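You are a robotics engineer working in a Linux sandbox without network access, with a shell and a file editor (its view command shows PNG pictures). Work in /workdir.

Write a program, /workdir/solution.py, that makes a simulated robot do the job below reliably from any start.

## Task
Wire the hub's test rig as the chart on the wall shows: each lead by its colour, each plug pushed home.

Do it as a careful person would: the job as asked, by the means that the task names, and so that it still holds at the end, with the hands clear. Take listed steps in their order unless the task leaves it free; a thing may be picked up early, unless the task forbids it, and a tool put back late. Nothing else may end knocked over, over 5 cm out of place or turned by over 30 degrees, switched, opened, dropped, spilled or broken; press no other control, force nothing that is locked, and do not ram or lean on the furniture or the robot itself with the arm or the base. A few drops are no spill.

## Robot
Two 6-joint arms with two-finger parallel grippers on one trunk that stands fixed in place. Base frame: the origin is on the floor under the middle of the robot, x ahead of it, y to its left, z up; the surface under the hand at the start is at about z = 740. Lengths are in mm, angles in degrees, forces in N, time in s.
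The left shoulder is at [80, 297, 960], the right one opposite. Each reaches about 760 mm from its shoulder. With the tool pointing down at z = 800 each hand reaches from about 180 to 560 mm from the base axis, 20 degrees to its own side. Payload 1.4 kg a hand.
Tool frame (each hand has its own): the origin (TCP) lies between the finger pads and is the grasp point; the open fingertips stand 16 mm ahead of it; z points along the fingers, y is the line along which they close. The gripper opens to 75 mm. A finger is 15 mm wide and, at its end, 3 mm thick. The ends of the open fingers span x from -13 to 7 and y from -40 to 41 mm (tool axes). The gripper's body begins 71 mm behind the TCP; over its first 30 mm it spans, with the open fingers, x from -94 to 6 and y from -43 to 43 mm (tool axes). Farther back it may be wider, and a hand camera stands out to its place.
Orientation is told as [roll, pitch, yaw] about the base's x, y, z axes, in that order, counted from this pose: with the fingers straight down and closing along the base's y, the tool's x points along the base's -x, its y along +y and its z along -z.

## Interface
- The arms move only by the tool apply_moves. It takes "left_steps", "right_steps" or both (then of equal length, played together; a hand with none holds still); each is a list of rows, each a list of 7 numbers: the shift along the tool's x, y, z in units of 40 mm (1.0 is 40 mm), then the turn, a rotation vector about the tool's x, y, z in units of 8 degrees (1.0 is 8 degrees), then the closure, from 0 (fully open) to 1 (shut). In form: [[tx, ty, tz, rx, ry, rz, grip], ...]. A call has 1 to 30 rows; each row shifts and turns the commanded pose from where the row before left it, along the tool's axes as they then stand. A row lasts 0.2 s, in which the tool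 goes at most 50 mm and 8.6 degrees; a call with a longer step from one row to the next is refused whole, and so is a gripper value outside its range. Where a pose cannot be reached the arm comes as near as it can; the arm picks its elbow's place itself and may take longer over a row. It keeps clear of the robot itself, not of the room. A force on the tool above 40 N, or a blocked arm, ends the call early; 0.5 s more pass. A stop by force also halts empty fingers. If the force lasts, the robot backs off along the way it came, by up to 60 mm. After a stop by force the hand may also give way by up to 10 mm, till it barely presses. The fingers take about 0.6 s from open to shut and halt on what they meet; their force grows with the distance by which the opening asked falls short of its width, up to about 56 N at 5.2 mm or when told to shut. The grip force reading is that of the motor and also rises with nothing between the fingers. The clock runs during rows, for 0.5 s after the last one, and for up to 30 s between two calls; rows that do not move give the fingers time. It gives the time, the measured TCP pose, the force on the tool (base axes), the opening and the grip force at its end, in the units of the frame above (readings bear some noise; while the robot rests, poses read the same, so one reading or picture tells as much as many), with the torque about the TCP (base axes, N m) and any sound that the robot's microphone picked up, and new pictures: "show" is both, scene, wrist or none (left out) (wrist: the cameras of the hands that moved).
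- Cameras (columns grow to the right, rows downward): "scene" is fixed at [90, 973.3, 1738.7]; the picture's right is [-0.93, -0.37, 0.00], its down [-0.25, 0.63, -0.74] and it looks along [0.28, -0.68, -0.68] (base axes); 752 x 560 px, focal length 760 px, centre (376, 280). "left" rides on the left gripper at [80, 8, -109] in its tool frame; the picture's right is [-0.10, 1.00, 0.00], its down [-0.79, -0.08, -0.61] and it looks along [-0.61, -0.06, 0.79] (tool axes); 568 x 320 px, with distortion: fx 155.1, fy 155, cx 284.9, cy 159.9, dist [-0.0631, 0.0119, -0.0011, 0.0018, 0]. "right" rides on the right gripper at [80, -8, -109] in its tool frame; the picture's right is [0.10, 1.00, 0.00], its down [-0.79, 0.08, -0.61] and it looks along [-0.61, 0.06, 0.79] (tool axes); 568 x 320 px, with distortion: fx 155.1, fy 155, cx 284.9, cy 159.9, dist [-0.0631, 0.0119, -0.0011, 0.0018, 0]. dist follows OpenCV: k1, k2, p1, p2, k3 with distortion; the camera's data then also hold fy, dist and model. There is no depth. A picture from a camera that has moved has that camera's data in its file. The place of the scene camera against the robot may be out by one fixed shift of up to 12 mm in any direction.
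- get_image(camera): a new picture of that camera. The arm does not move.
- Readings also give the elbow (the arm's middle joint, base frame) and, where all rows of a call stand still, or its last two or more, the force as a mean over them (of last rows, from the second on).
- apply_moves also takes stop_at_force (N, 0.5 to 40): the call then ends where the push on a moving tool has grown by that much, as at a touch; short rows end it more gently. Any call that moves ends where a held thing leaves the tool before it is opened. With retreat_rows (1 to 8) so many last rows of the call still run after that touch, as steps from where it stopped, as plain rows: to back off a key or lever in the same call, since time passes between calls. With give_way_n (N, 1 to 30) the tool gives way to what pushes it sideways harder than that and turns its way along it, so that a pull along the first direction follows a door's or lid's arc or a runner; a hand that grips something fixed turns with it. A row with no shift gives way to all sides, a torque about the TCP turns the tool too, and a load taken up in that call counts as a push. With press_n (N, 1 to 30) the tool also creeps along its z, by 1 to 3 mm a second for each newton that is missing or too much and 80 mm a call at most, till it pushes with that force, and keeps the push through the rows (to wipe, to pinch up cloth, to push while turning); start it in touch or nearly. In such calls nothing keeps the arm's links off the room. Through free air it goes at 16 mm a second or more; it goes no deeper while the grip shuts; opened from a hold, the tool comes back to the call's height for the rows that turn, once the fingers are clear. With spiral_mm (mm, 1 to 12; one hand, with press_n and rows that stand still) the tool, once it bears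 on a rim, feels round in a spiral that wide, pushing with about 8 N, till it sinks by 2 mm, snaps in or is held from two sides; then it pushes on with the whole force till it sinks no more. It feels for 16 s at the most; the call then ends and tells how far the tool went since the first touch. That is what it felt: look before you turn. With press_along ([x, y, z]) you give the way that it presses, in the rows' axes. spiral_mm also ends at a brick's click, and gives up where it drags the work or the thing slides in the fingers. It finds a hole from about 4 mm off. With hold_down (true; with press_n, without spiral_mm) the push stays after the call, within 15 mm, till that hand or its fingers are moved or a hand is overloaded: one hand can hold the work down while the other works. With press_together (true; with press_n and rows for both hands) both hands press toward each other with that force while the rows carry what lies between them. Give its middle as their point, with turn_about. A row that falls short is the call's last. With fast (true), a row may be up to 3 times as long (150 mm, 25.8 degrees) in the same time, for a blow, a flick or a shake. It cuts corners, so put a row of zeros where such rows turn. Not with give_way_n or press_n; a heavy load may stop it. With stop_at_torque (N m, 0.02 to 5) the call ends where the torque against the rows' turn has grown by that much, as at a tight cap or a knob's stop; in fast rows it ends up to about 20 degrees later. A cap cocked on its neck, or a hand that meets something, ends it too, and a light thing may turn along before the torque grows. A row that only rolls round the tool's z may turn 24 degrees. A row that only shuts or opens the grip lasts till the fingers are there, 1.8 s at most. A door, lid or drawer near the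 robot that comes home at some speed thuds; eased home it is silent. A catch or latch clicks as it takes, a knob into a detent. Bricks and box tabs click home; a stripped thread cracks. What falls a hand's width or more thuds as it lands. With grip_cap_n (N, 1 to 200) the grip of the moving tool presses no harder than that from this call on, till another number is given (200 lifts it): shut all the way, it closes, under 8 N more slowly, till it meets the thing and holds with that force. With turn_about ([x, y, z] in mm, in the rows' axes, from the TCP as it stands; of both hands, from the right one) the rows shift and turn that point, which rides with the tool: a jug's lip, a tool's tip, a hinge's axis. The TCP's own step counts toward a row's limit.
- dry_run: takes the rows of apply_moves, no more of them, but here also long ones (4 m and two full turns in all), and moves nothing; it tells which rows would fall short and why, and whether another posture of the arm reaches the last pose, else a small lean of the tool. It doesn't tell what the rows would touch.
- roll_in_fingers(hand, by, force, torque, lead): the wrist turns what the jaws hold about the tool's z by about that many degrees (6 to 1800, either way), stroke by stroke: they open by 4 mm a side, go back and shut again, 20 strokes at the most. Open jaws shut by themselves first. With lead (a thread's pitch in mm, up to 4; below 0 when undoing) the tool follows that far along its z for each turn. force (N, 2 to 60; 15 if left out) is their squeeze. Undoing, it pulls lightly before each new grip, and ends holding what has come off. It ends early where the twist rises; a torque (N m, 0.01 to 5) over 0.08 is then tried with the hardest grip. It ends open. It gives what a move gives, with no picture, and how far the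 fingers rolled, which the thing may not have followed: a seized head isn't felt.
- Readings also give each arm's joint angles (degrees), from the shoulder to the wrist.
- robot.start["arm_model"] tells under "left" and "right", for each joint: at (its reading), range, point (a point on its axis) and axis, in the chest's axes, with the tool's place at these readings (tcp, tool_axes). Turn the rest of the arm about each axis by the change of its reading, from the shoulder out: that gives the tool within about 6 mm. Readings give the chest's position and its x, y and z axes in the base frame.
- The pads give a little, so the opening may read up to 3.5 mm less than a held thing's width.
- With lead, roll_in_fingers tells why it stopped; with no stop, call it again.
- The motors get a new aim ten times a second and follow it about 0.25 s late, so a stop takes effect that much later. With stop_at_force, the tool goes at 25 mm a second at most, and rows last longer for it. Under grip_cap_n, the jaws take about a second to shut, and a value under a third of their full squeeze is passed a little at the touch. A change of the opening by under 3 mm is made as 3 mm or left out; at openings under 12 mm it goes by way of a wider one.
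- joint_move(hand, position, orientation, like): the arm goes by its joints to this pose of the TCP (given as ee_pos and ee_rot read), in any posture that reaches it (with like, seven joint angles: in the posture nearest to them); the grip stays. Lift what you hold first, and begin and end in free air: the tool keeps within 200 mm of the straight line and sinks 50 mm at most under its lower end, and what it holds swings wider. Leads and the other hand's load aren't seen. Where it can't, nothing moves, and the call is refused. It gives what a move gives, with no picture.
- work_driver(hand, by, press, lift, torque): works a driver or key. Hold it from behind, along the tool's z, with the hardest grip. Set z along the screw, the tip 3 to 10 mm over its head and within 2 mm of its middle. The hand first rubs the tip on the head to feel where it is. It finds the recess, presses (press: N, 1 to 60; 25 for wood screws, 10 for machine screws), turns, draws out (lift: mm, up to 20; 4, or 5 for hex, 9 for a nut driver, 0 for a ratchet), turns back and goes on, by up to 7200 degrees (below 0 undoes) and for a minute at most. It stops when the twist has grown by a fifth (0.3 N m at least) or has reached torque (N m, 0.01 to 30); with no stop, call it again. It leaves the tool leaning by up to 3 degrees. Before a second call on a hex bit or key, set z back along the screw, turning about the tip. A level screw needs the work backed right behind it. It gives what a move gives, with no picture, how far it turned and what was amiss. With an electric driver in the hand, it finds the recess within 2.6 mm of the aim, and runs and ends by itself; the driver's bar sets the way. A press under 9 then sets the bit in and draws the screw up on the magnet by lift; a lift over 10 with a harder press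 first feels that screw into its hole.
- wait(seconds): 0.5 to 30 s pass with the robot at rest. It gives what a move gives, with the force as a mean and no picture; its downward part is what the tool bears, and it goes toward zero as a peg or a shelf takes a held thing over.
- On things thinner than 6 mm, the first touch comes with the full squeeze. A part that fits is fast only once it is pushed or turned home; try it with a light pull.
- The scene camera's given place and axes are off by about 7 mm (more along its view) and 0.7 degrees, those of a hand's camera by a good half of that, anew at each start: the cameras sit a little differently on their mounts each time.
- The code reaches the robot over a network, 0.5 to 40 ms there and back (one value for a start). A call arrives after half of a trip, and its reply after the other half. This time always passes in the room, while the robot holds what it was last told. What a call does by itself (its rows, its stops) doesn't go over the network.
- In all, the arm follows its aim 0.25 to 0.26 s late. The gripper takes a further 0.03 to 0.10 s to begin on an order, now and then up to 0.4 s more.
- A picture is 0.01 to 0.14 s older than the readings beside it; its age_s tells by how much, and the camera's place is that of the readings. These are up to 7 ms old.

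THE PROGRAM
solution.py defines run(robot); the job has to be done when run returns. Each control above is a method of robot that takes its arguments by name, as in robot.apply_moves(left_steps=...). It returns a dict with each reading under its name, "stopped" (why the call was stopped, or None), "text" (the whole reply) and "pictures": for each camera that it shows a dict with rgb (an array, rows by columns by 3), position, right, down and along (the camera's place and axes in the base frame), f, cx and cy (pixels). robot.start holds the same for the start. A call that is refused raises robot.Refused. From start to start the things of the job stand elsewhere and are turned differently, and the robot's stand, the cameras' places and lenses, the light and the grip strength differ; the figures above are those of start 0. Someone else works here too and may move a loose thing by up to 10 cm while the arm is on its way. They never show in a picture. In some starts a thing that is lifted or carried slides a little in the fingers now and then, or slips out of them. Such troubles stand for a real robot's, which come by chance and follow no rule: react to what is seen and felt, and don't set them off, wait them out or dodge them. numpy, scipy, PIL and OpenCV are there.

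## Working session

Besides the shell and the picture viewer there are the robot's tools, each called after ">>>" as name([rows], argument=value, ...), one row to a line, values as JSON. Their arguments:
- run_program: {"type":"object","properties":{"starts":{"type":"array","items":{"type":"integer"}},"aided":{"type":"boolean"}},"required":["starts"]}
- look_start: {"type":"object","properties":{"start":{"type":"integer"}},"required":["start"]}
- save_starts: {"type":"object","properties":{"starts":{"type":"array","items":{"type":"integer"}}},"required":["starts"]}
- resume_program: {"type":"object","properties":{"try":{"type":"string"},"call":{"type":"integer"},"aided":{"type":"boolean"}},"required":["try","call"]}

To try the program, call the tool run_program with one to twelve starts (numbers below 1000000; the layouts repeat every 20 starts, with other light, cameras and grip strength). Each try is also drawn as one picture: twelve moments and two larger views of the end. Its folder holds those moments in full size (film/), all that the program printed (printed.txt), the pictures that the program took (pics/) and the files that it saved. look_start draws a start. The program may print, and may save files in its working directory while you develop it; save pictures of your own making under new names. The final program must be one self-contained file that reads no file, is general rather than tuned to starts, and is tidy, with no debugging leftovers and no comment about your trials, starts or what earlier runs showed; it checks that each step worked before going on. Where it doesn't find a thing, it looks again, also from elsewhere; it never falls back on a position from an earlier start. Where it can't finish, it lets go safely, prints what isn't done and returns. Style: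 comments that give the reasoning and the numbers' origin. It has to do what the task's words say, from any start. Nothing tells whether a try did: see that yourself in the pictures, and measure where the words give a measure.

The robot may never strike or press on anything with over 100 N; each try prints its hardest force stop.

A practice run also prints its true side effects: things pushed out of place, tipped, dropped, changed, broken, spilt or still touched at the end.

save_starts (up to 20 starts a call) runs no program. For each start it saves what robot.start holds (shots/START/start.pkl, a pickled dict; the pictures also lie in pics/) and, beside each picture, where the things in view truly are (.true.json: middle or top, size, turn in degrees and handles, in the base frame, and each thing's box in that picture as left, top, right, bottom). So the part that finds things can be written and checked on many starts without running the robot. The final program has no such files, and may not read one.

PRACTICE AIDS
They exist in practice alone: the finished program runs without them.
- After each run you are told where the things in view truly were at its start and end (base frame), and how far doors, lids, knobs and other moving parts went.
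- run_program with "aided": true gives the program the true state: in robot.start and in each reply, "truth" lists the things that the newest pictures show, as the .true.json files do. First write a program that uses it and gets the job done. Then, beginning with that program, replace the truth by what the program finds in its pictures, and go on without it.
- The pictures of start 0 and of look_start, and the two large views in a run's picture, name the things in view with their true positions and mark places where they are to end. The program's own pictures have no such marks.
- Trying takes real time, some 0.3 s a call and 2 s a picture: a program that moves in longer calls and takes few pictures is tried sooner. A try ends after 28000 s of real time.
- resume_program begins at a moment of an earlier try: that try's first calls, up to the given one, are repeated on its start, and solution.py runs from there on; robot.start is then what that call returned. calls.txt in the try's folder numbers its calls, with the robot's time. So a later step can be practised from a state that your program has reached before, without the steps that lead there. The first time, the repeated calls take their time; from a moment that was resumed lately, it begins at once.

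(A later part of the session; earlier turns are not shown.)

>>> run_program(starts=[164,165,166,167,168,169,170,171,177,188,191,197], aided=false)

```text
start 164: the program ran to its end; ended at 1581 s after 1400 calls; force stops 3, the hardest at 40 N; side effects: none; picture: runs/045_start164/film.png
truly, at the start (base frame, mm): black test lead middle [325.0, 337.0, 742.0]; black round plug middle [418.0, 361.0, 745.0], turned -88.0 degrees; black round plug middle [419.0, 321.0, 745.0], turned -88.0 degrees; orange test lead middle [273.0, 168.0, 744.0]; orange network plug middle [354.0, 223.0, 746.0], turned -65.0 degrees; orange network plug middle [369.0, 186.0, 746.0], turned -68.0 degrees; grey test lead middle [318.0, 139.0, 742.0]; grey wide plug middle [428.0, 136.0, 744.0], turned -102.0 degrees; grey narrow plug middle [418.0, 97.0, 743.0], turned -101.0 degrees; white test lead middle [336.0, 40.0, 742.0]; white round plug middle [432.0, 50.0, 745.0], turned -96.0 degrees; white round plug middle [427.0, 11.0, 745.0], turned -96.0 degrees; green test lead middle [332.0, -56.0, 742.0]; green wide plug middle [440.0, -31.0, 744.0], turned -88.0 degrees; green narrow plug middle [440.0, -71.0, 743.0], turned -88.0 degrees; red test lead middle [386.0, -162.0, 742.0]
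truly, at the end (base frame, mm): black test lead middle [437.0, 194.0, 794.0]; black round plug middle [528.0, 241.0, 788.0], turned -91.0 degrees; black round plug middle [528.0, 141.0, 788.0], turned -90.0 degrees; orange test lead middle [437.0, 307.0, 768.0]; orange network plug middle [529.0, 337.0, 788.0], turned -90.0 degrees; orange network plug middle [529.0, 277.0, 788.0], turned -90.0 degrees; grey test lead middle [435.0, 106.0, 767.0]; grey wide plug middle [527.0, 205.0, 788.0], turned -90.0 degrees; grey narrow plug middle [526.0, 5.0, 789.0], turned -90.0 degrees; white test lead middle [435.0, 75.0, 786.0]; white round plug middle [528.0, 102.0, 788.0], turned -91.0 degrees; white round plug middle [528.0, 36.0, 788.0], turned -92.0 degrees; green test lead middle [427.0, -129.0, 763.0]; green wide plug middle [527.0, -55.0, 787.0], turned -90.0 degrees; green narrow plug middle [526.0, -196.0, 788.0], turned -90.0 degrees; red test lead middle [443.0, -148.0, 765.0]

start 165: the program ran to its end; ended at 888 s after 824 calls; force stops 0; side effects: none; picture: runs/045_start165/film.png
truly, at the start (base frame, mm): black test lead middle [258.0, 302.0, 742.0]; black round plug middle [341.0, 351.0, 745.0], turned -72.0 degrees; black round plug middle [353.0, 313.0, 745.0], turned -72.0 degrees; orange test lead middle [388.0, 300.0, 754.0]; orange network plug middle [474.0, 270.0, 746.0], turned -125.0 degrees; orange network plug middle [451.0, 237.0, 746.0], turned -125.0 degrees; grey test lead middle [372.0, 209.0, 742.0]; grey wide plug middle [479.0, 186.0, 744.0], turned -113.0 degrees; grey narrow plug middle [463.0, 150.0, 743.0], turned -113.0 degrees; white test lead middle [335.0, 80.0, 742.0]; white round plug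 middle [429.0, 99.0, 745.0], turned -91.0 degrees; white round plug middle [429.0, 59.0, 745.0], turned -91.0 degrees; green test lead middle [342.0, -59.0, 743.0]; green wide plug middle [439.0, -2.0, 744.0], turned -68.0 degrees; green narrow plug middle [449.0, -44.0, 744.0], turned -68.0 degrees; red test lead middle [386.0, -98.0, 742.0]
truly, at the end (base frame, mm): black test lead middle [438.0, 241.0, 770.0]; black round plug middle [528.0, 291.0, 788.0], turned -90.0 degrees; black round plug middle [528.0, 191.0, 788.0], turned -90.0 degrees; orange test lead middle [442.0, 354.0, 785.0]; orange network plug middle [529.0, 387.0, 788.0], turned -90.0 degrees; orange network plug middle [529.0, 327.0, 788.0], turned -90.0 degrees; grey test lead middle [435.0, 156.0, 765.0]; grey wide plug middle [527.0, 255.0, 788.0], turned -90.0 degrees; grey narrow plug middle [526.0, 55.0, 788.0], turned -90.0 degrees; white test lead middle [441.0, 120.0, 773.0]; white round plug middle [528.0, 85.0, 788.0], turned -90.0 degrees; white round plug middle [528.0, 151.0, 788.0], turned -90.0 degrees; green test lead middle [430.0, -63.0, 765.0]; green wide plug middle [528.0, -5.0, 788.0], turned -90.0 degrees; green narrow plug middle [526.0, -146.0, 788.0], turned -90.0 degrees; red test lead middle [445.0, -98.0, 762.0]

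start 166: the program ran to its end; ended at 958 s after 888 calls; force stops 0; side effects: none; picture: runs/045_start166/film.png
truly, at the start (base frame, mm): black test lead middle [354.0, 292.0, 742.0]; black round plug middle [449.0, 305.0, 745.0], turned -95.0 degrees; black round plug middle [446.0, 265.0, 745.0], turned -95.0 degrees; orange test lead middle [329.0, 177.0, 742.0]; orange network plug middle [427.0, 183.0, 746.0], turned -99.0 degrees; orange network plug middle [421.0, 143.0, 746.0], turned -99.0 degrees; grey test lead middle [308.0, 78.0, 743.0]; grey wide plug middle [419.0, 97.0, 744.0], turned -93.0 degrees; grey narrow plug middle [412.0, 66.0, 744.0], turned -83.0 degrees; white test lead middle [390.0, 62.0, 742.0]; white round plug middle [488.0, 69.0, 745.0], turned -100.0 degrees; white round plug middle [479.0, 30.0, 745.0], turned -96.0 degrees; green test lead middle [327.0, -155.0, 742.0]; green wide plug middle [415.0, -87.0, 744.0], turned -62.0 degrees; green narrow plug middle [431.0, -123.0, 743.0], turned -66.0 degrees; red test lead middle [386.0, -206.0, 742.0]
truly, at the end (base frame, mm): black test lead middle [440.0, 146.0, 769.0]; black round plug middle [528.0, 191.0, 788.0], turned -90.0 degrees; black round plug middle [528.0, 91.0, 788.0], turned -90.0 degrees; orange test lead middle [437.0, 257.0, 769.0]; orange network plug middle [530.0, 287.0, 788.0], turned -90.0 degrees; orange network plug middle [529.0, 227.0, 788.0], turned -90.0 degrees; grey test lead middle [436.0, 59.0, 767.0]; grey wide plug middle [527.0, 155.0, 787.0], turned -90.0 degrees; grey narrow plug middle [526.0, -45.0, 788.0], turned -90.0 degrees; white test lead middle [443.0, 19.0, 770.0]; white round plug middle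 [528.0, 51.0, 788.0], turned 90.0 degrees; white round plug middle [528.0, -15.0, 788.0], turned 90.0 degrees; green test lead middle [426.0, -176.0, 766.0]; green wide plug middle [528.0, -105.0, 788.0], turned -90.0 degrees; green narrow plug middle [526.0, -246.0, 788.0], turned -90.0 degrees; red test lead middle [443.0, -198.0, 766.0]

start 167: the program ran to its end; ended at 819 s after 740 calls; force stops 0; side effects: none; picture: runs/045_start167/film.png
truly, at the start (base frame, mm): black test lead middle [291.0, 172.0, 743.0]; black round plug middle [364.0, 233.0, 745.0], turned -62.0 degrees; black round plug middle [384.0, 199.0, 745.0], turned -62.0 degrees; orange test lead middle [287.0, 135.0, 743.0]; orange network plug middle [388.0, 132.0, 746.0], turned -98.0 degrees; orange network plug middle [370.0, 95.0, 746.0], turned -101.0 degrees; grey test lead middle [318.0, 0.0, 745.0]; grey wide plug middle [417.0, 43.0, 744.0], turned -81.0 degrees; grey narrow plug middle [429.0, 5.0, 744.0], turned -80.0 degrees; white test lead middle [327.0, -18.0, 743.0]; white round plug middle [417.0, -45.0, 745.0], turned -119.0 degrees; white round plug middle [403.0, -79.0, 745.0], turned -116.0 degrees; green test lead middle [315.0, -133.0, 742.0]; green wide plug middle [425.0, -125.0, 744.0], turned -97.0 degrees; green narrow plug middle [419.0, -165.0, 743.0], turned -97.0 degrees; red test lead middle [390.0, -209.0, 742.0]
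truly, at the end (base frame, mm): black test lead middle [436.0, 93.0, 782.0]; black round plug middle [528.0, 141.0, 788.0], turned -91.0 degrees; black round plug middle [528.0, 42.0, 788.0], turned -92.0 degrees; orange test lead middle [437.0, 206.0, 768.0]; orange network plug middle [529.0, 237.0, 788.0], turned -90.0 degrees; orange network plug middle [529.0, 177.0, 788.0], turned -90.0 degrees; grey test lead middle [447.0, 11.0, 768.0]; grey wide plug middle [527.0, 105.0, 788.0], turned -90.0 degrees; grey narrow plug middle [526.0, -95.0, 788.0], turned -90.0 degrees; white test lead middle [444.0, -25.0, 768.0]; white round plug middle [528.0, -65.0, 788.0], turned -90.0 degrees; white round plug middle [528.0, 1.0, 788.0], turned -90.0 degrees; green test lead middle [426.0, -226.0, 766.0]; green wide plug middle [528.0, -155.0, 788.0], turned -90.0 degrees; green narrow plug middle [526.0, -296.0, 788.0], turned -90.0 degrees; red test lead middle [443.0, -247.0, 766.0]

start 168: the program ran to its end; ended at 901 s after 840 calls; force stops 0; side effects: none; picture: runs/045_start168/film.png
truly, at the start (base frame, mm): black test lead middle [357.0, 243.0, 742.0]; black round plug middle [452.0, 262.0, 745.0], turned -90.0 degrees; black round plug middle [449.0, 222.0, 745.0], turned -90.0 degrees; orange test lead middle [258.0, 224.0, 744.0]; orange network plug middle [354.0, 212.0, 748.0], turned -110.0 degrees; orange network plug middle [345.0, 184.0, 746.0], turned -101.0 degrees; grey test lead middle [337.0, 134.0, 742.0]; grey wide plug middle [447.0, 144.0, 744.0], turned -96.0 degrees; grey narrow plug middle [441.0, 104.0, 743.0], turned -96.0 degrees; white test lead middle [347.0, 21.0, 742.0]; white round plug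 middle [443.0, 28.0, 745.0], turned -98.0 degrees; white round plug middle [438.0, -11.0, 745.0], turned -98.0 degrees; green test lead middle [290.0, -67.0, 742.0]; green wide plug middle [400.0, -57.0, 744.0], turned -95.0 degrees; green narrow plug middle [395.0, -97.0, 743.0], turned -95.0 degrees; red test lead middle [252.0, -211.0, 745.0]
truly, at the end (base frame, mm): black test lead middle [386.0, 191.0, 780.0]; black round plug middle [478.0, 241.0, 788.0], turned -90.0 degrees; black round plug middle [478.0, 141.0, 788.0], turned -90.0 degrees; orange test lead middle [387.0, 307.0, 768.0]; orange network plug middle [479.0, 337.0, 788.0], turned -90.0 degrees; orange network plug middle [479.0, 277.0, 788.0], turned -90.0 degrees; grey test lead middle [384.0, 105.0, 765.0]; grey wide plug middle [477.0, 205.0, 788.0], turned -90.0 degrees; grey narrow plug middle [476.0, 5.0, 788.0], turned -90.0 degrees; white test lead middle [387.0, 69.0, 770.0]; white round plug middle [478.0, 101.0, 788.0], turned -90.0 degrees; white round plug middle [478.0, 35.0, 788.0], turned -90.0 degrees; green test lead middle [380.0, -113.0, 767.0]; green wide plug middle [478.0, -55.0, 788.0], turned -90.0 degrees; green narrow plug middle [476.0, -196.0, 788.0], turned -90.0 degrees; red test lead middle [392.0, -148.0, 768.0]

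start 169: the program ran to its end; ended at 1574 s after 1339 calls; force stops 0; side effects: none; picture: runs/045_start169/film.png
truly, at the start (base frame, mm): black test lead middle [360.0, 204.0, 742.0]; black round plug middle [423.0, 276.0, 745.0], turned -54.0 degrees; black round plug middle [447.0, 243.0, 745.0], turned -54.0 degrees; orange test lead middle [318.0, 98.0, 743.0]; orange network plug middle [399.0, 153.0, 746.0], turned -69.0 degrees; orange network plug middle [414.0, 117.0, 746.0], turned -67.0 degrees; grey test lead middle [344.0, 70.0, 743.0]; grey wide plug middle [455.0, 79.0, 744.0], turned -91.0 degrees; grey narrow plug middle [447.0, 40.0, 743.0], turned -94.0 degrees; white test lead middle [330.0, -46.0, 744.0]; white round plug middle [419.0, -8.0, 745.0], turned -75.0 degrees; white round plug middle [425.0, -50.0, 746.0], turned -87.0 degrees; green test lead middle [381.0, -77.0, 742.0]; green wide plug middle [491.0, -95.0, 744.0], turned -110.0 degrees; green narrow plug middle [475.0, -132.0, 743.0], turned -110.0 degrees; red test lead middle [347.0, -205.0, 742.0]
truly, at the end (base frame, mm): black test lead middle [438.0, 141.0, 774.0]; black round plug middle [528.0, 191.0, 788.0], turned -90.0 degrees; black round plug middle [528.0, 91.0, 788.0], turned -90.0 degrees; orange test lead middle [436.0, 255.0, 771.0]; orange network plug middle [529.0, 287.0, 788.0], turned -90.0 degrees; orange network plug middle [529.0, 227.0, 788.0], turned -90.0 degrees; grey test lead middle [437.0, 47.0, 766.0]; grey wide plug middle [528.0, 155.0, 788.0], turned -90.0 degrees; grey narrow plug middle [526.0, -45.0, 788.0], turned -90.0 degrees; white test lead middle [444.0, 24.0, 768.0]; white round plug middle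 [528.0, -15.0, 788.0], turned -90.0 degrees; white round plug middle [528.0, 51.0, 788.0], turned -89.0 degrees; green test lead middle [427.0, -179.0, 762.0]; green wide plug middle [527.0, -105.0, 787.0], turned -90.0 degrees; green narrow plug middle [526.0, -246.0, 788.0], turned -90.0 degrees; red test lead middle [446.0, -196.0, 762.0]

start 170: the program ran to its end; ended at 1549 s after 1414 calls; force stops 1, the hardest at 40 N; side effects: none; picture: runs/045_start170/film.png
truly, at the start (base frame, mm): black test lead middle [228.0, 408.0, 742.0]; black round plug middle [316.0, 368.0, 745.0], turned -127.0 degrees; black round plug middle [292.0, 336.0, 745.0], turned -127.0 degrees; orange test lead middle [233.0, 243.0, 742.0]; orange network plug middle [324.0, 277.0, 746.0], turned -81.0 degrees; orange network plug middle [330.0, 238.0, 746.0], turned -81.0 degrees; grey test lead middle [266.0, 177.0, 742.0]; grey wide plug middle [375.0, 195.0, 744.0], turned -91.0 degrees; grey narrow plug middle [373.0, 155.0, 743.0], turned -91.0 degrees; white test lead middle [258.0, 85.0, 742.0]; white round plug middle [354.0, 91.0, 745.0], turned -99.0 degrees; white round plug middle [348.0, 51.0, 745.0], turned -99.0 degrees; green test lead middle [249.0, -18.0, 743.0]; green wide plug middle [358.0, -1.0, 744.0], turned -83.0 degrees; green narrow plug middle [356.0, -33.0, 743.0], turned -91.0 degrees; red test lead middle [272.0, -73.0, 742.0]
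truly, at the end (base frame, mm): black test lead middle [416.0, 231.0, 771.0]; black round plug middle [478.0, 291.0, 788.0], turned 90.0 degrees; black round plug middle [478.0, 191.0, 788.0], turned 89.0 degrees; orange test lead middle [389.0, 346.0, 774.0]; orange network plug middle [479.0, 387.0, 788.0], turned -90.0 degrees; orange network plug middle [479.0, 327.0, 788.0], turned -90.0 degrees; grey test lead middle [385.0, 156.0, 763.0]; grey wide plug middle [477.0, 255.0, 788.0], turned -90.0 degrees; grey narrow plug middle [476.0, 55.0, 788.0], turned -90.0 degrees; white test lead middle [386.0, 119.0, 772.0]; white round plug middle [478.0, 151.0, 788.0], turned -90.0 degrees; white round plug middle [478.0, 85.0, 788.0], turned -90.0 degrees; green test lead middle [376.0, -77.0, 767.0]; green wide plug middle [477.0, -5.0, 789.0], turned -89.0 degrees; green narrow plug middle [476.0, -146.0, 788.0], turned -90.0 degrees; red test lead middle [393.0, -95.0, 765.0]

start 171: the program ran to its end; ended at 975 s after 912 calls; force stops 0; side effects: none; picture: runs/045_start171/film.png
truly, at the start (base frame, mm): black test lead middle [293.0, 185.0, 744.0]; black round plug middle [360.0, 253.0, 745.0], turned 141.0 degrees; black round plug middle [367.0, 235.0, 746.0], turned 117.0 degrees; orange test lead middle [271.0, 156.0, 743.0]; orange network plug middle [357.0, 184.0, 746.0], turned -89.0 degrees; orange network plug middle [373.0, 156.0, 746.0], turned -84.0 degrees; grey test lead middle [297.0, 80.0, 742.0]; grey wide plug middle [404.0, 106.0, 744.0], turned -87.0 degrees; grey narrow plug middle [405.0, 66.0, 743.0], turned -87.0 degrees; white test lead middle [322.0, 9.0, 742.0]; white round plug middle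 [418.0, 9.0, 745.0], turned -102.0 degrees; white round plug middle [409.0, -30.0, 745.0], turned -102.0 degrees; green test lead middle [250.0, -135.0, 743.0]; green wide plug middle [344.0, -77.0, 744.0], turned -69.0 degrees; green narrow plug middle [357.0, -114.0, 743.0], turned -69.0 degrees; red test lead middle [261.0, -150.0, 744.0]
truly, at the end (base frame, mm): black test lead middle [389.0, 139.0, 769.0]; black round plug middle [478.0, 191.0, 788.0], turned -90.0 degrees; black round plug middle [478.0, 91.0, 788.0], turned -91.0 degrees; orange test lead middle [387.0, 257.0, 770.0]; orange network plug middle [480.0, 287.0, 788.0], turned -90.0 degrees; orange network plug middle [479.0, 227.0, 788.0], turned -90.0 degrees; grey test lead middle [385.0, 57.0, 765.0]; grey wide plug middle [478.0, 155.0, 788.0], turned -90.0 degrees; grey narrow plug middle [476.0, -45.0, 788.0], turned -90.0 degrees; white test lead middle [387.0, 19.0, 768.0]; white round plug middle [478.0, 51.0, 788.0], turned -91.0 degrees; white round plug middle [478.0, -15.0, 788.0], turned -90.0 degrees; green test lead middle [377.0, -184.0, 766.0]; green wide plug middle [478.0, -105.0, 788.0], turned -90.0 degrees; green narrow plug middle [476.0, -246.0, 788.0], turned -90.0 degrees; red test lead middle [424.0, -185.0, 773.0]

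start 177: the program ran to its end; ended at 1000 s after 936 calls; force stops 0; side effects: none; picture: runs/045_start177/film.png
truly, at the start (base frame, mm): black test lead middle [291.0, 236.0, 742.0]; black round plug middle [385.0, 255.0, 745.0], turned -91.0 degrees; black round plug middle [384.0, 215.0, 745.0], turned -91.0 degrees; orange test lead middle [332.0, 163.0, 742.0]; orange network plug middle [435.0, 179.0, 746.0], turned -88.0 degrees; orange network plug middle [418.0, 131.0, 746.0], turned -92.0 degrees; grey test lead middle [327.0, 98.0, 742.0]; grey wide plug middle [437.0, 94.0, 744.0], turned -101.0 degrees; grey narrow plug middle [428.0, 55.0, 743.0], turned -106.0 degrees; white test lead middle [398.0, 28.0, 742.0]; white round plug middle [490.0, -3.0, 745.0], turned -122.0 degrees; white round plug middle [469.0, -37.0, 745.0], turned -121.0 degrees; green test lead middle [313.0, -117.0, 742.0]; green wide plug middle [419.0, -87.0, 744.0], turned -84.0 degrees; green narrow plug middle [422.0, -127.0, 743.0], turned -84.0 degrees; red test lead middle [405.0, -155.0, 742.0]
truly, at the end (base frame, mm): black test lead middle [439.0, 148.0, 776.0]; black round plug middle [528.0, 91.0, 788.0], turned 90.0 degrees; black round plug middle [528.0, 191.0, 788.0], turned 90.0 degrees; orange test lead middle [437.0, 257.0, 769.0]; orange network plug middle [530.0, 287.0, 788.0], turned -90.0 degrees; orange network plug middle [530.0, 227.0, 788.0], turned -90.0 degrees; grey test lead middle [435.0, 56.0, 765.0]; grey wide plug middle [528.0, 155.0, 788.0], turned -90.0 degrees; grey narrow plug middle [526.0, -45.0, 788.0], turned -90.0 degrees; white test lead middle [437.0, 19.0, 769.0]; white round plug middle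 [528.0, 51.0, 788.0], turned -90.0 degrees; white round plug middle [528.0, -15.0, 788.0], turned -89.0 degrees; green test lead middle [427.0, -176.0, 764.0]; green wide plug middle [528.0, -105.0, 788.0], turned -90.0 degrees; green narrow plug middle [526.0, -246.0, 788.0], turned -90.0 degrees; red test lead middle [450.0, -204.0, 765.0]

start 188: the program ran to its end; ended at 1079 s after 982 calls; force stops 0; side effects: none; picture: runs/045_start188/film.png
truly, at the start (base frame, mm): black test lead middle [357.0, 243.0, 742.0]; black round plug middle [452.0, 262.0, 745.0], turned -90.0 degrees; black round plug middle [449.0, 222.0, 745.0], turned -90.0 degrees; orange test lead middle [258.0, 224.0, 744.0]; orange network plug middle [354.0, 212.0, 748.0], turned -110.0 degrees; orange network plug middle [345.0, 184.0, 746.0], turned -101.0 degrees; grey test lead middle [337.0, 134.0, 742.0]; grey wide plug middle [447.0, 144.0, 744.0], turned -96.0 degrees; grey narrow plug middle [441.0, 104.0, 743.0], turned -96.0 degrees; white test lead middle [347.0, 21.0, 742.0]; white round plug middle [443.0, 28.0, 745.0], turned -98.0 degrees; white round plug middle [438.0, -11.0, 745.0], turned -98.0 degrees; green test lead middle [290.0, -67.0, 742.0]; green wide plug middle [400.0, -57.0, 744.0], turned -95.0 degrees; green narrow plug middle [395.0, -97.0, 743.0], turned -95.0 degrees; red test lead middle [252.0, -211.0, 745.0]
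truly, at the end (base frame, mm): black test lead middle [389.0, 192.0, 767.0]; black round plug middle [478.0, 241.0, 788.0], turned -91.0 degrees; black round plug middle [478.0, 141.0, 787.0], turned -90.0 degrees; orange test lead middle [387.0, 307.0, 768.0]; orange network plug middle [479.0, 337.0, 788.0], turned -90.0 degrees; orange network plug middle [479.0, 277.0, 788.0], turned -90.0 degrees; grey test lead middle [384.0, 105.0, 764.0]; grey wide plug middle [477.0, 205.0, 787.0], turned -90.0 degrees; grey narrow plug middle [476.0, 5.0, 788.0], turned -90.0 degrees; white test lead middle [386.0, 69.0, 770.0]; white round plug middle [478.0, 101.0, 788.0], turned -91.0 degrees; white round plug middle [478.0, 35.0, 788.0], turned -90.0 degrees; green test lead middle [379.0, -140.0, 767.0]; green wide plug middle [478.0, -55.0, 788.0], turned -90.0 degrees; green narrow plug middle [476.0, -196.0, 788.0], turned -90.0 degrees; red test lead middle [394.0, -147.0, 764.0]

start 191: the program ran to its end; ended at 1038 s after 965 calls; force stops 0; side effects: none; picture: runs/045_start191/film.png
truly, at the start (base frame, mm): black test lead middle [293.0, 185.0, 744.0]; black round plug middle [360.0, 253.0, 745.0], turned 141.0 degrees; black round plug middle [367.0, 235.0, 746.0], turned 117.0 degrees; orange test lead middle [271.0, 156.0, 743.0]; orange network plug middle [357.0, 184.0, 746.0], turned -89.0 degrees; orange network plug middle [373.0, 156.0, 746.0], turned -84.0 degrees; grey test lead middle [297.0, 80.0, 742.0]; grey wide plug middle [404.0, 106.0, 744.0], turned -87.0 degrees; grey narrow plug middle [405.0, 66.0, 743.0], turned -87.0 degrees; white test lead middle [322.0, 9.0, 742.0]; white round plug middle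 [418.0, 9.0, 745.0], turned -102.0 degrees; white round plug middle [409.0, -30.0, 745.0], turned -102.0 degrees; green test lead middle [250.0, -135.0, 743.0]; green wide plug middle [344.0, -77.0, 744.0], turned -69.0 degrees; green narrow plug middle [357.0, -114.0, 743.0], turned -69.0 degrees; red test lead middle [261.0, -150.0, 744.0]
truly, at the end (base frame, mm): black test lead middle [402.0, 138.0, 770.0]; black round plug middle [478.0, 91.0, 788.0], turned -90.0 degrees; black round plug middle [478.0, 191.0, 788.0], turned -90.0 degrees; orange test lead middle [387.0, 257.0, 768.0]; orange network plug middle [480.0, 287.0, 788.0], turned -90.0 degrees; orange network plug middle [480.0, 227.0, 788.0], turned -90.0 degrees; grey test lead middle [385.0, 61.0, 764.0]; grey wide plug middle [478.0, 155.0, 788.0], turned -90.0 degrees; grey narrow plug middle [476.0, -45.0, 788.0], turned -90.0 degrees; white test lead middle [387.0, 18.0, 769.0]; white round plug middle [478.0, 51.0, 788.0], turned -91.0 degrees; white round plug middle [478.0, -15.0, 788.0], turned -89.0 degrees; green test lead middle [377.0, -180.0, 764.0]; green wide plug middle [478.0, -105.0, 788.0], turned -90.0 degrees; green narrow plug middle [476.0, -246.0, 788.0], turned -90.0 degrees; red test lead middle [393.0, -194.0, 764.0]

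start 197: the program ran to its end; ended at 1173 s after 1110 calls; force stops 0; side effects: none; picture: runs/045_start197/film.png
truly, at the start (base frame, mm): black test lead middle [291.0, 236.0, 742.0]; black round plug middle [385.0, 255.0, 745.0], turned -91.0 degrees; black round plug middle [384.0, 215.0, 745.0], turned -91.0 degrees; orange test lead middle [332.0, 163.0, 742.0]; orange network plug middle [435.0, 179.0, 746.0], turned -88.0 degrees; orange network plug middle [418.0, 131.0, 746.0], turned -92.0 degrees; grey test lead middle [327.0, 98.0, 742.0]; grey wide plug middle [437.0, 94.0, 744.0], turned -101.0 degrees; grey narrow plug middle [428.0, 55.0, 743.0], turned -106.0 degrees; white test lead middle [398.0, 28.0, 742.0]; white round plug middle [490.0, -3.0, 745.0], turned -122.0 degrees; white round plug middle [469.0, -37.0, 745.0], turned -121.0 degrees; green test lead middle [313.0, -117.0, 742.0]; green wide plug middle [419.0, -87.0, 744.0], turned -84.0 degrees; green narrow plug middle [422.0, -127.0, 743.0], turned -84.0 degrees; red test lead middle [405.0, -155.0, 742.0]
truly, at the end (base frame, mm): black test lead middle [440.0, 135.0, 768.0]; black round plug middle [528.0, 191.0, 788.0], turned -91.0 degrees; black round plug middle [528.0, 91.0, 788.0], turned -90.0 degrees; orange test lead middle [437.0, 257.0, 769.0]; orange network plug middle [530.0, 287.0, 788.0], turned -90.0 degrees; orange network plug middle [529.0, 227.0, 788.0], turned -90.0 degrees; grey test lead middle [435.0, 58.0, 764.0]; grey wide plug middle [527.0, 155.0, 788.0], turned -90.0 degrees; grey narrow plug middle [526.0, -45.0, 788.0], turned -90.0 degrees; white test lead middle [437.0, 19.0, 770.0]; white round plug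 middle [528.0, 52.0, 788.0], turned -92.0 degrees; white round plug middle [528.0, -15.0, 788.0], turned -89.0 degrees; green test lead middle [426.0, -176.0, 765.0]; green wide plug middle [527.0, -105.0, 788.0], turned -90.0 degrees; green narrow plug middle [526.0, -246.0, 788.0], turned -90.0 degrees; red test lead middle [451.0, -204.0, 765.0]
```

```bash
cd /workdir; for d in runs/045_start*; do cmp -s $d/solution.py solution.py || echo DIFFERENT; echo -n "$d: [$(cat $d/printed.txt | tr '\n' '|' | cut -c1-300)] "; done; echo; cd dev && python3 verify.py 045 164:540:337 165:540:387 166:540:287 167:540:237 168:490:337 169:540:287 170:490:387 171:490:287 177:540:287 188:490:337 191:490:287 197:540:287; cd ..; for d in runs/044_start163 runs/045_start164 runs/045_start169 runs/045_start170; do echo $d; grep -v -E "apply_moves$|get_image$" $d/calls.txt | head -12 | cut -c1-160; done
```

```text
runs/045_start164: [] runs/045_start165: [] runs/045_start166: [] runs/045_start167: [] runs/045_start168: [] runs/045_start169: [] runs/045_start170: [] runs/045_start171: [] runs/045_start177: [] runs/045_start188: [] runs/045_start191: [] runs/045_start197: [] 
mm short of home: ['hub 1', 'hub 2', 'hub 3', 'hub 4', 'tester A', 'tester B', 'tester C', 'tester D']
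164 4 [0.6 0.9 0.2 1.1 1.5 0.1 0.1 0.3]
165 4 [ 0.6 -0.2  0.6  1.3  1.1  0.7  1.   2.4]
166 3 [-0.5  0.3  0.   0.9  0.8  0.3  0.6  1.8]
167 3 [0.9 0.9 0.2 1.  0.2 0.2 0.6 1.3]
168 7 [0.7 0.6 0.  1.7 1.7 0.9 1.3 2.8]
169 3 [1.  1.  0.4 1.4 0.7 0.6 0.6 1.5]
170 5 [ 1.4 -0.   0.4  1.8  0.3  1.6  2.   1.2]
171 3 [ 1.2 -0.2  0.7  2.2  1.5  1.1  1.5  2.2]
177 4 [1.2 0.2 0.1 1.3 0.6 1.5 1.2 1.5]
188 7 [ 0.5 -0.   0.4  1.   0.5  0.8  0.5  2.8]
191 3 [1.2 1.1 0.2 1.2 0.8 0.3 0.8 2.3]
197 4 [0.9 0.6 0.2 1.2 0.4 0.8 0.6 1.8]
runs/044_start163
575 649.0 s joint_move
runs/045_start164
199 205.9 s joint_move
227 238.5 s joint_move
612 733.2 s joint_move
760 914.6 s joint_move
runs/045_start169
513 604.6 s joint_move
544 650.4 s joint_move
547 652.3 s joint_move
550 654.3 s joint_move
677 826.8 s joint_move
runs/045_start170
734 787.2 s joint_move
```

View /workdir/dev/a.png

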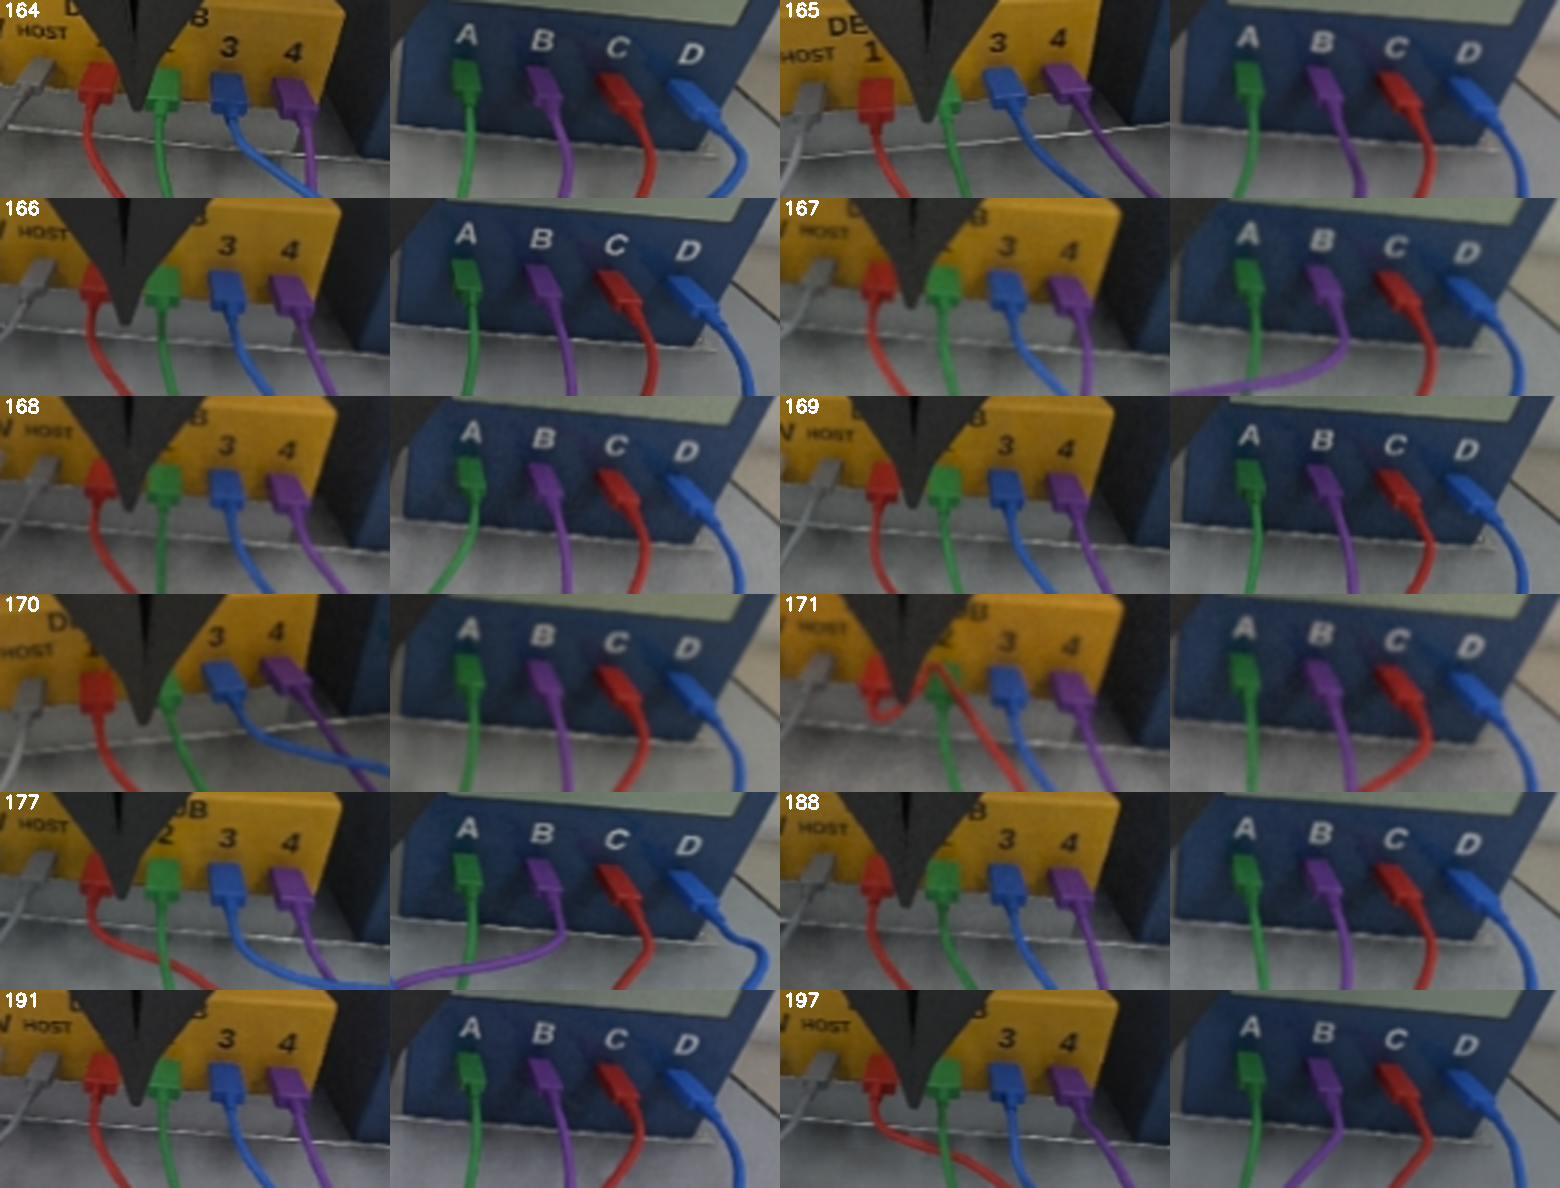

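View /workdir/runs/045_start164/film.png

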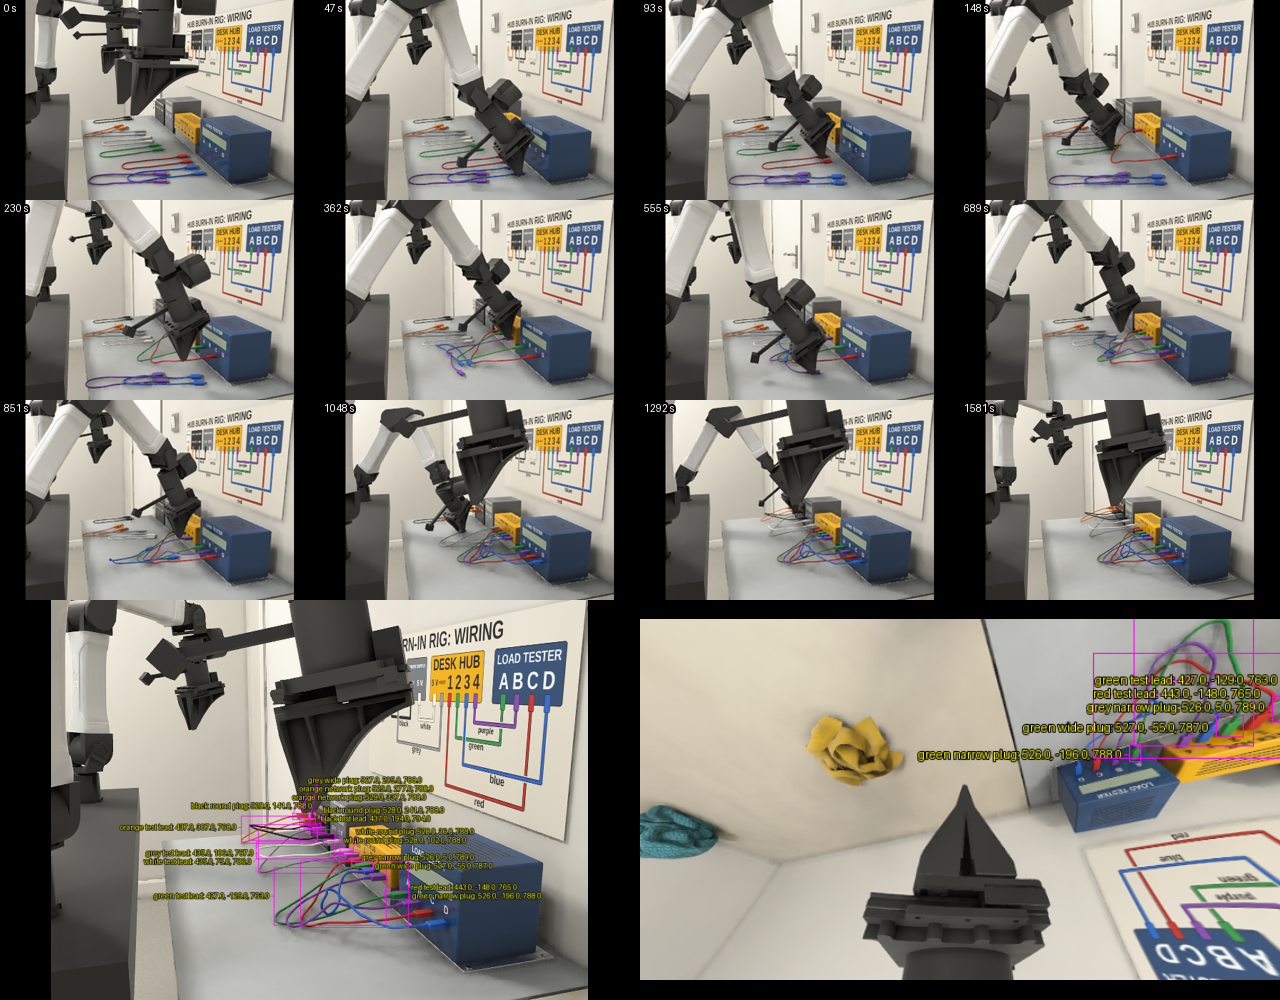

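View /workdir/runs/045_start169/film.png

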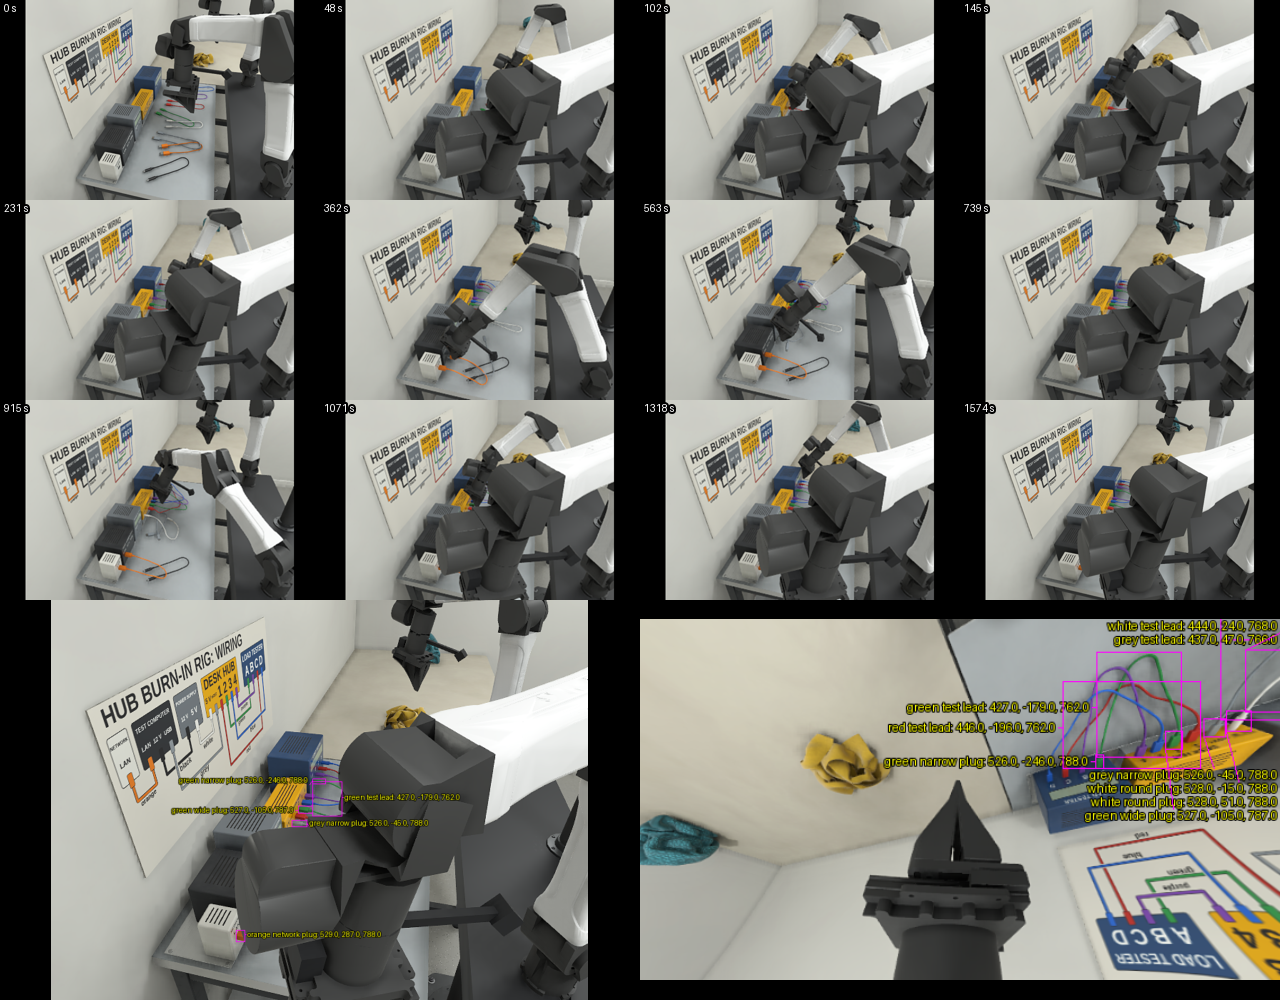

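View /workdir/runs/045_start170/film.png

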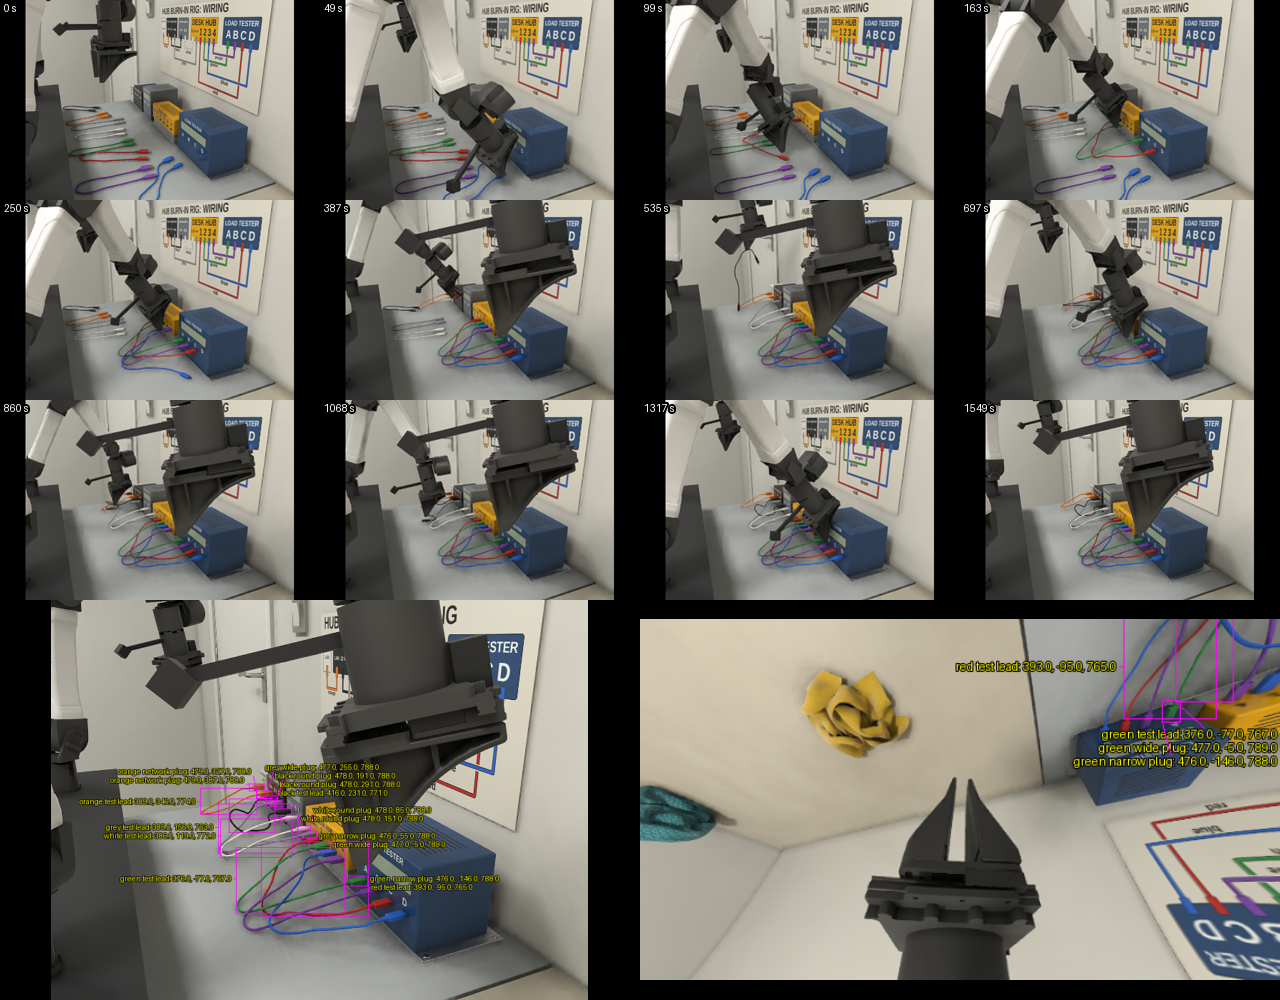

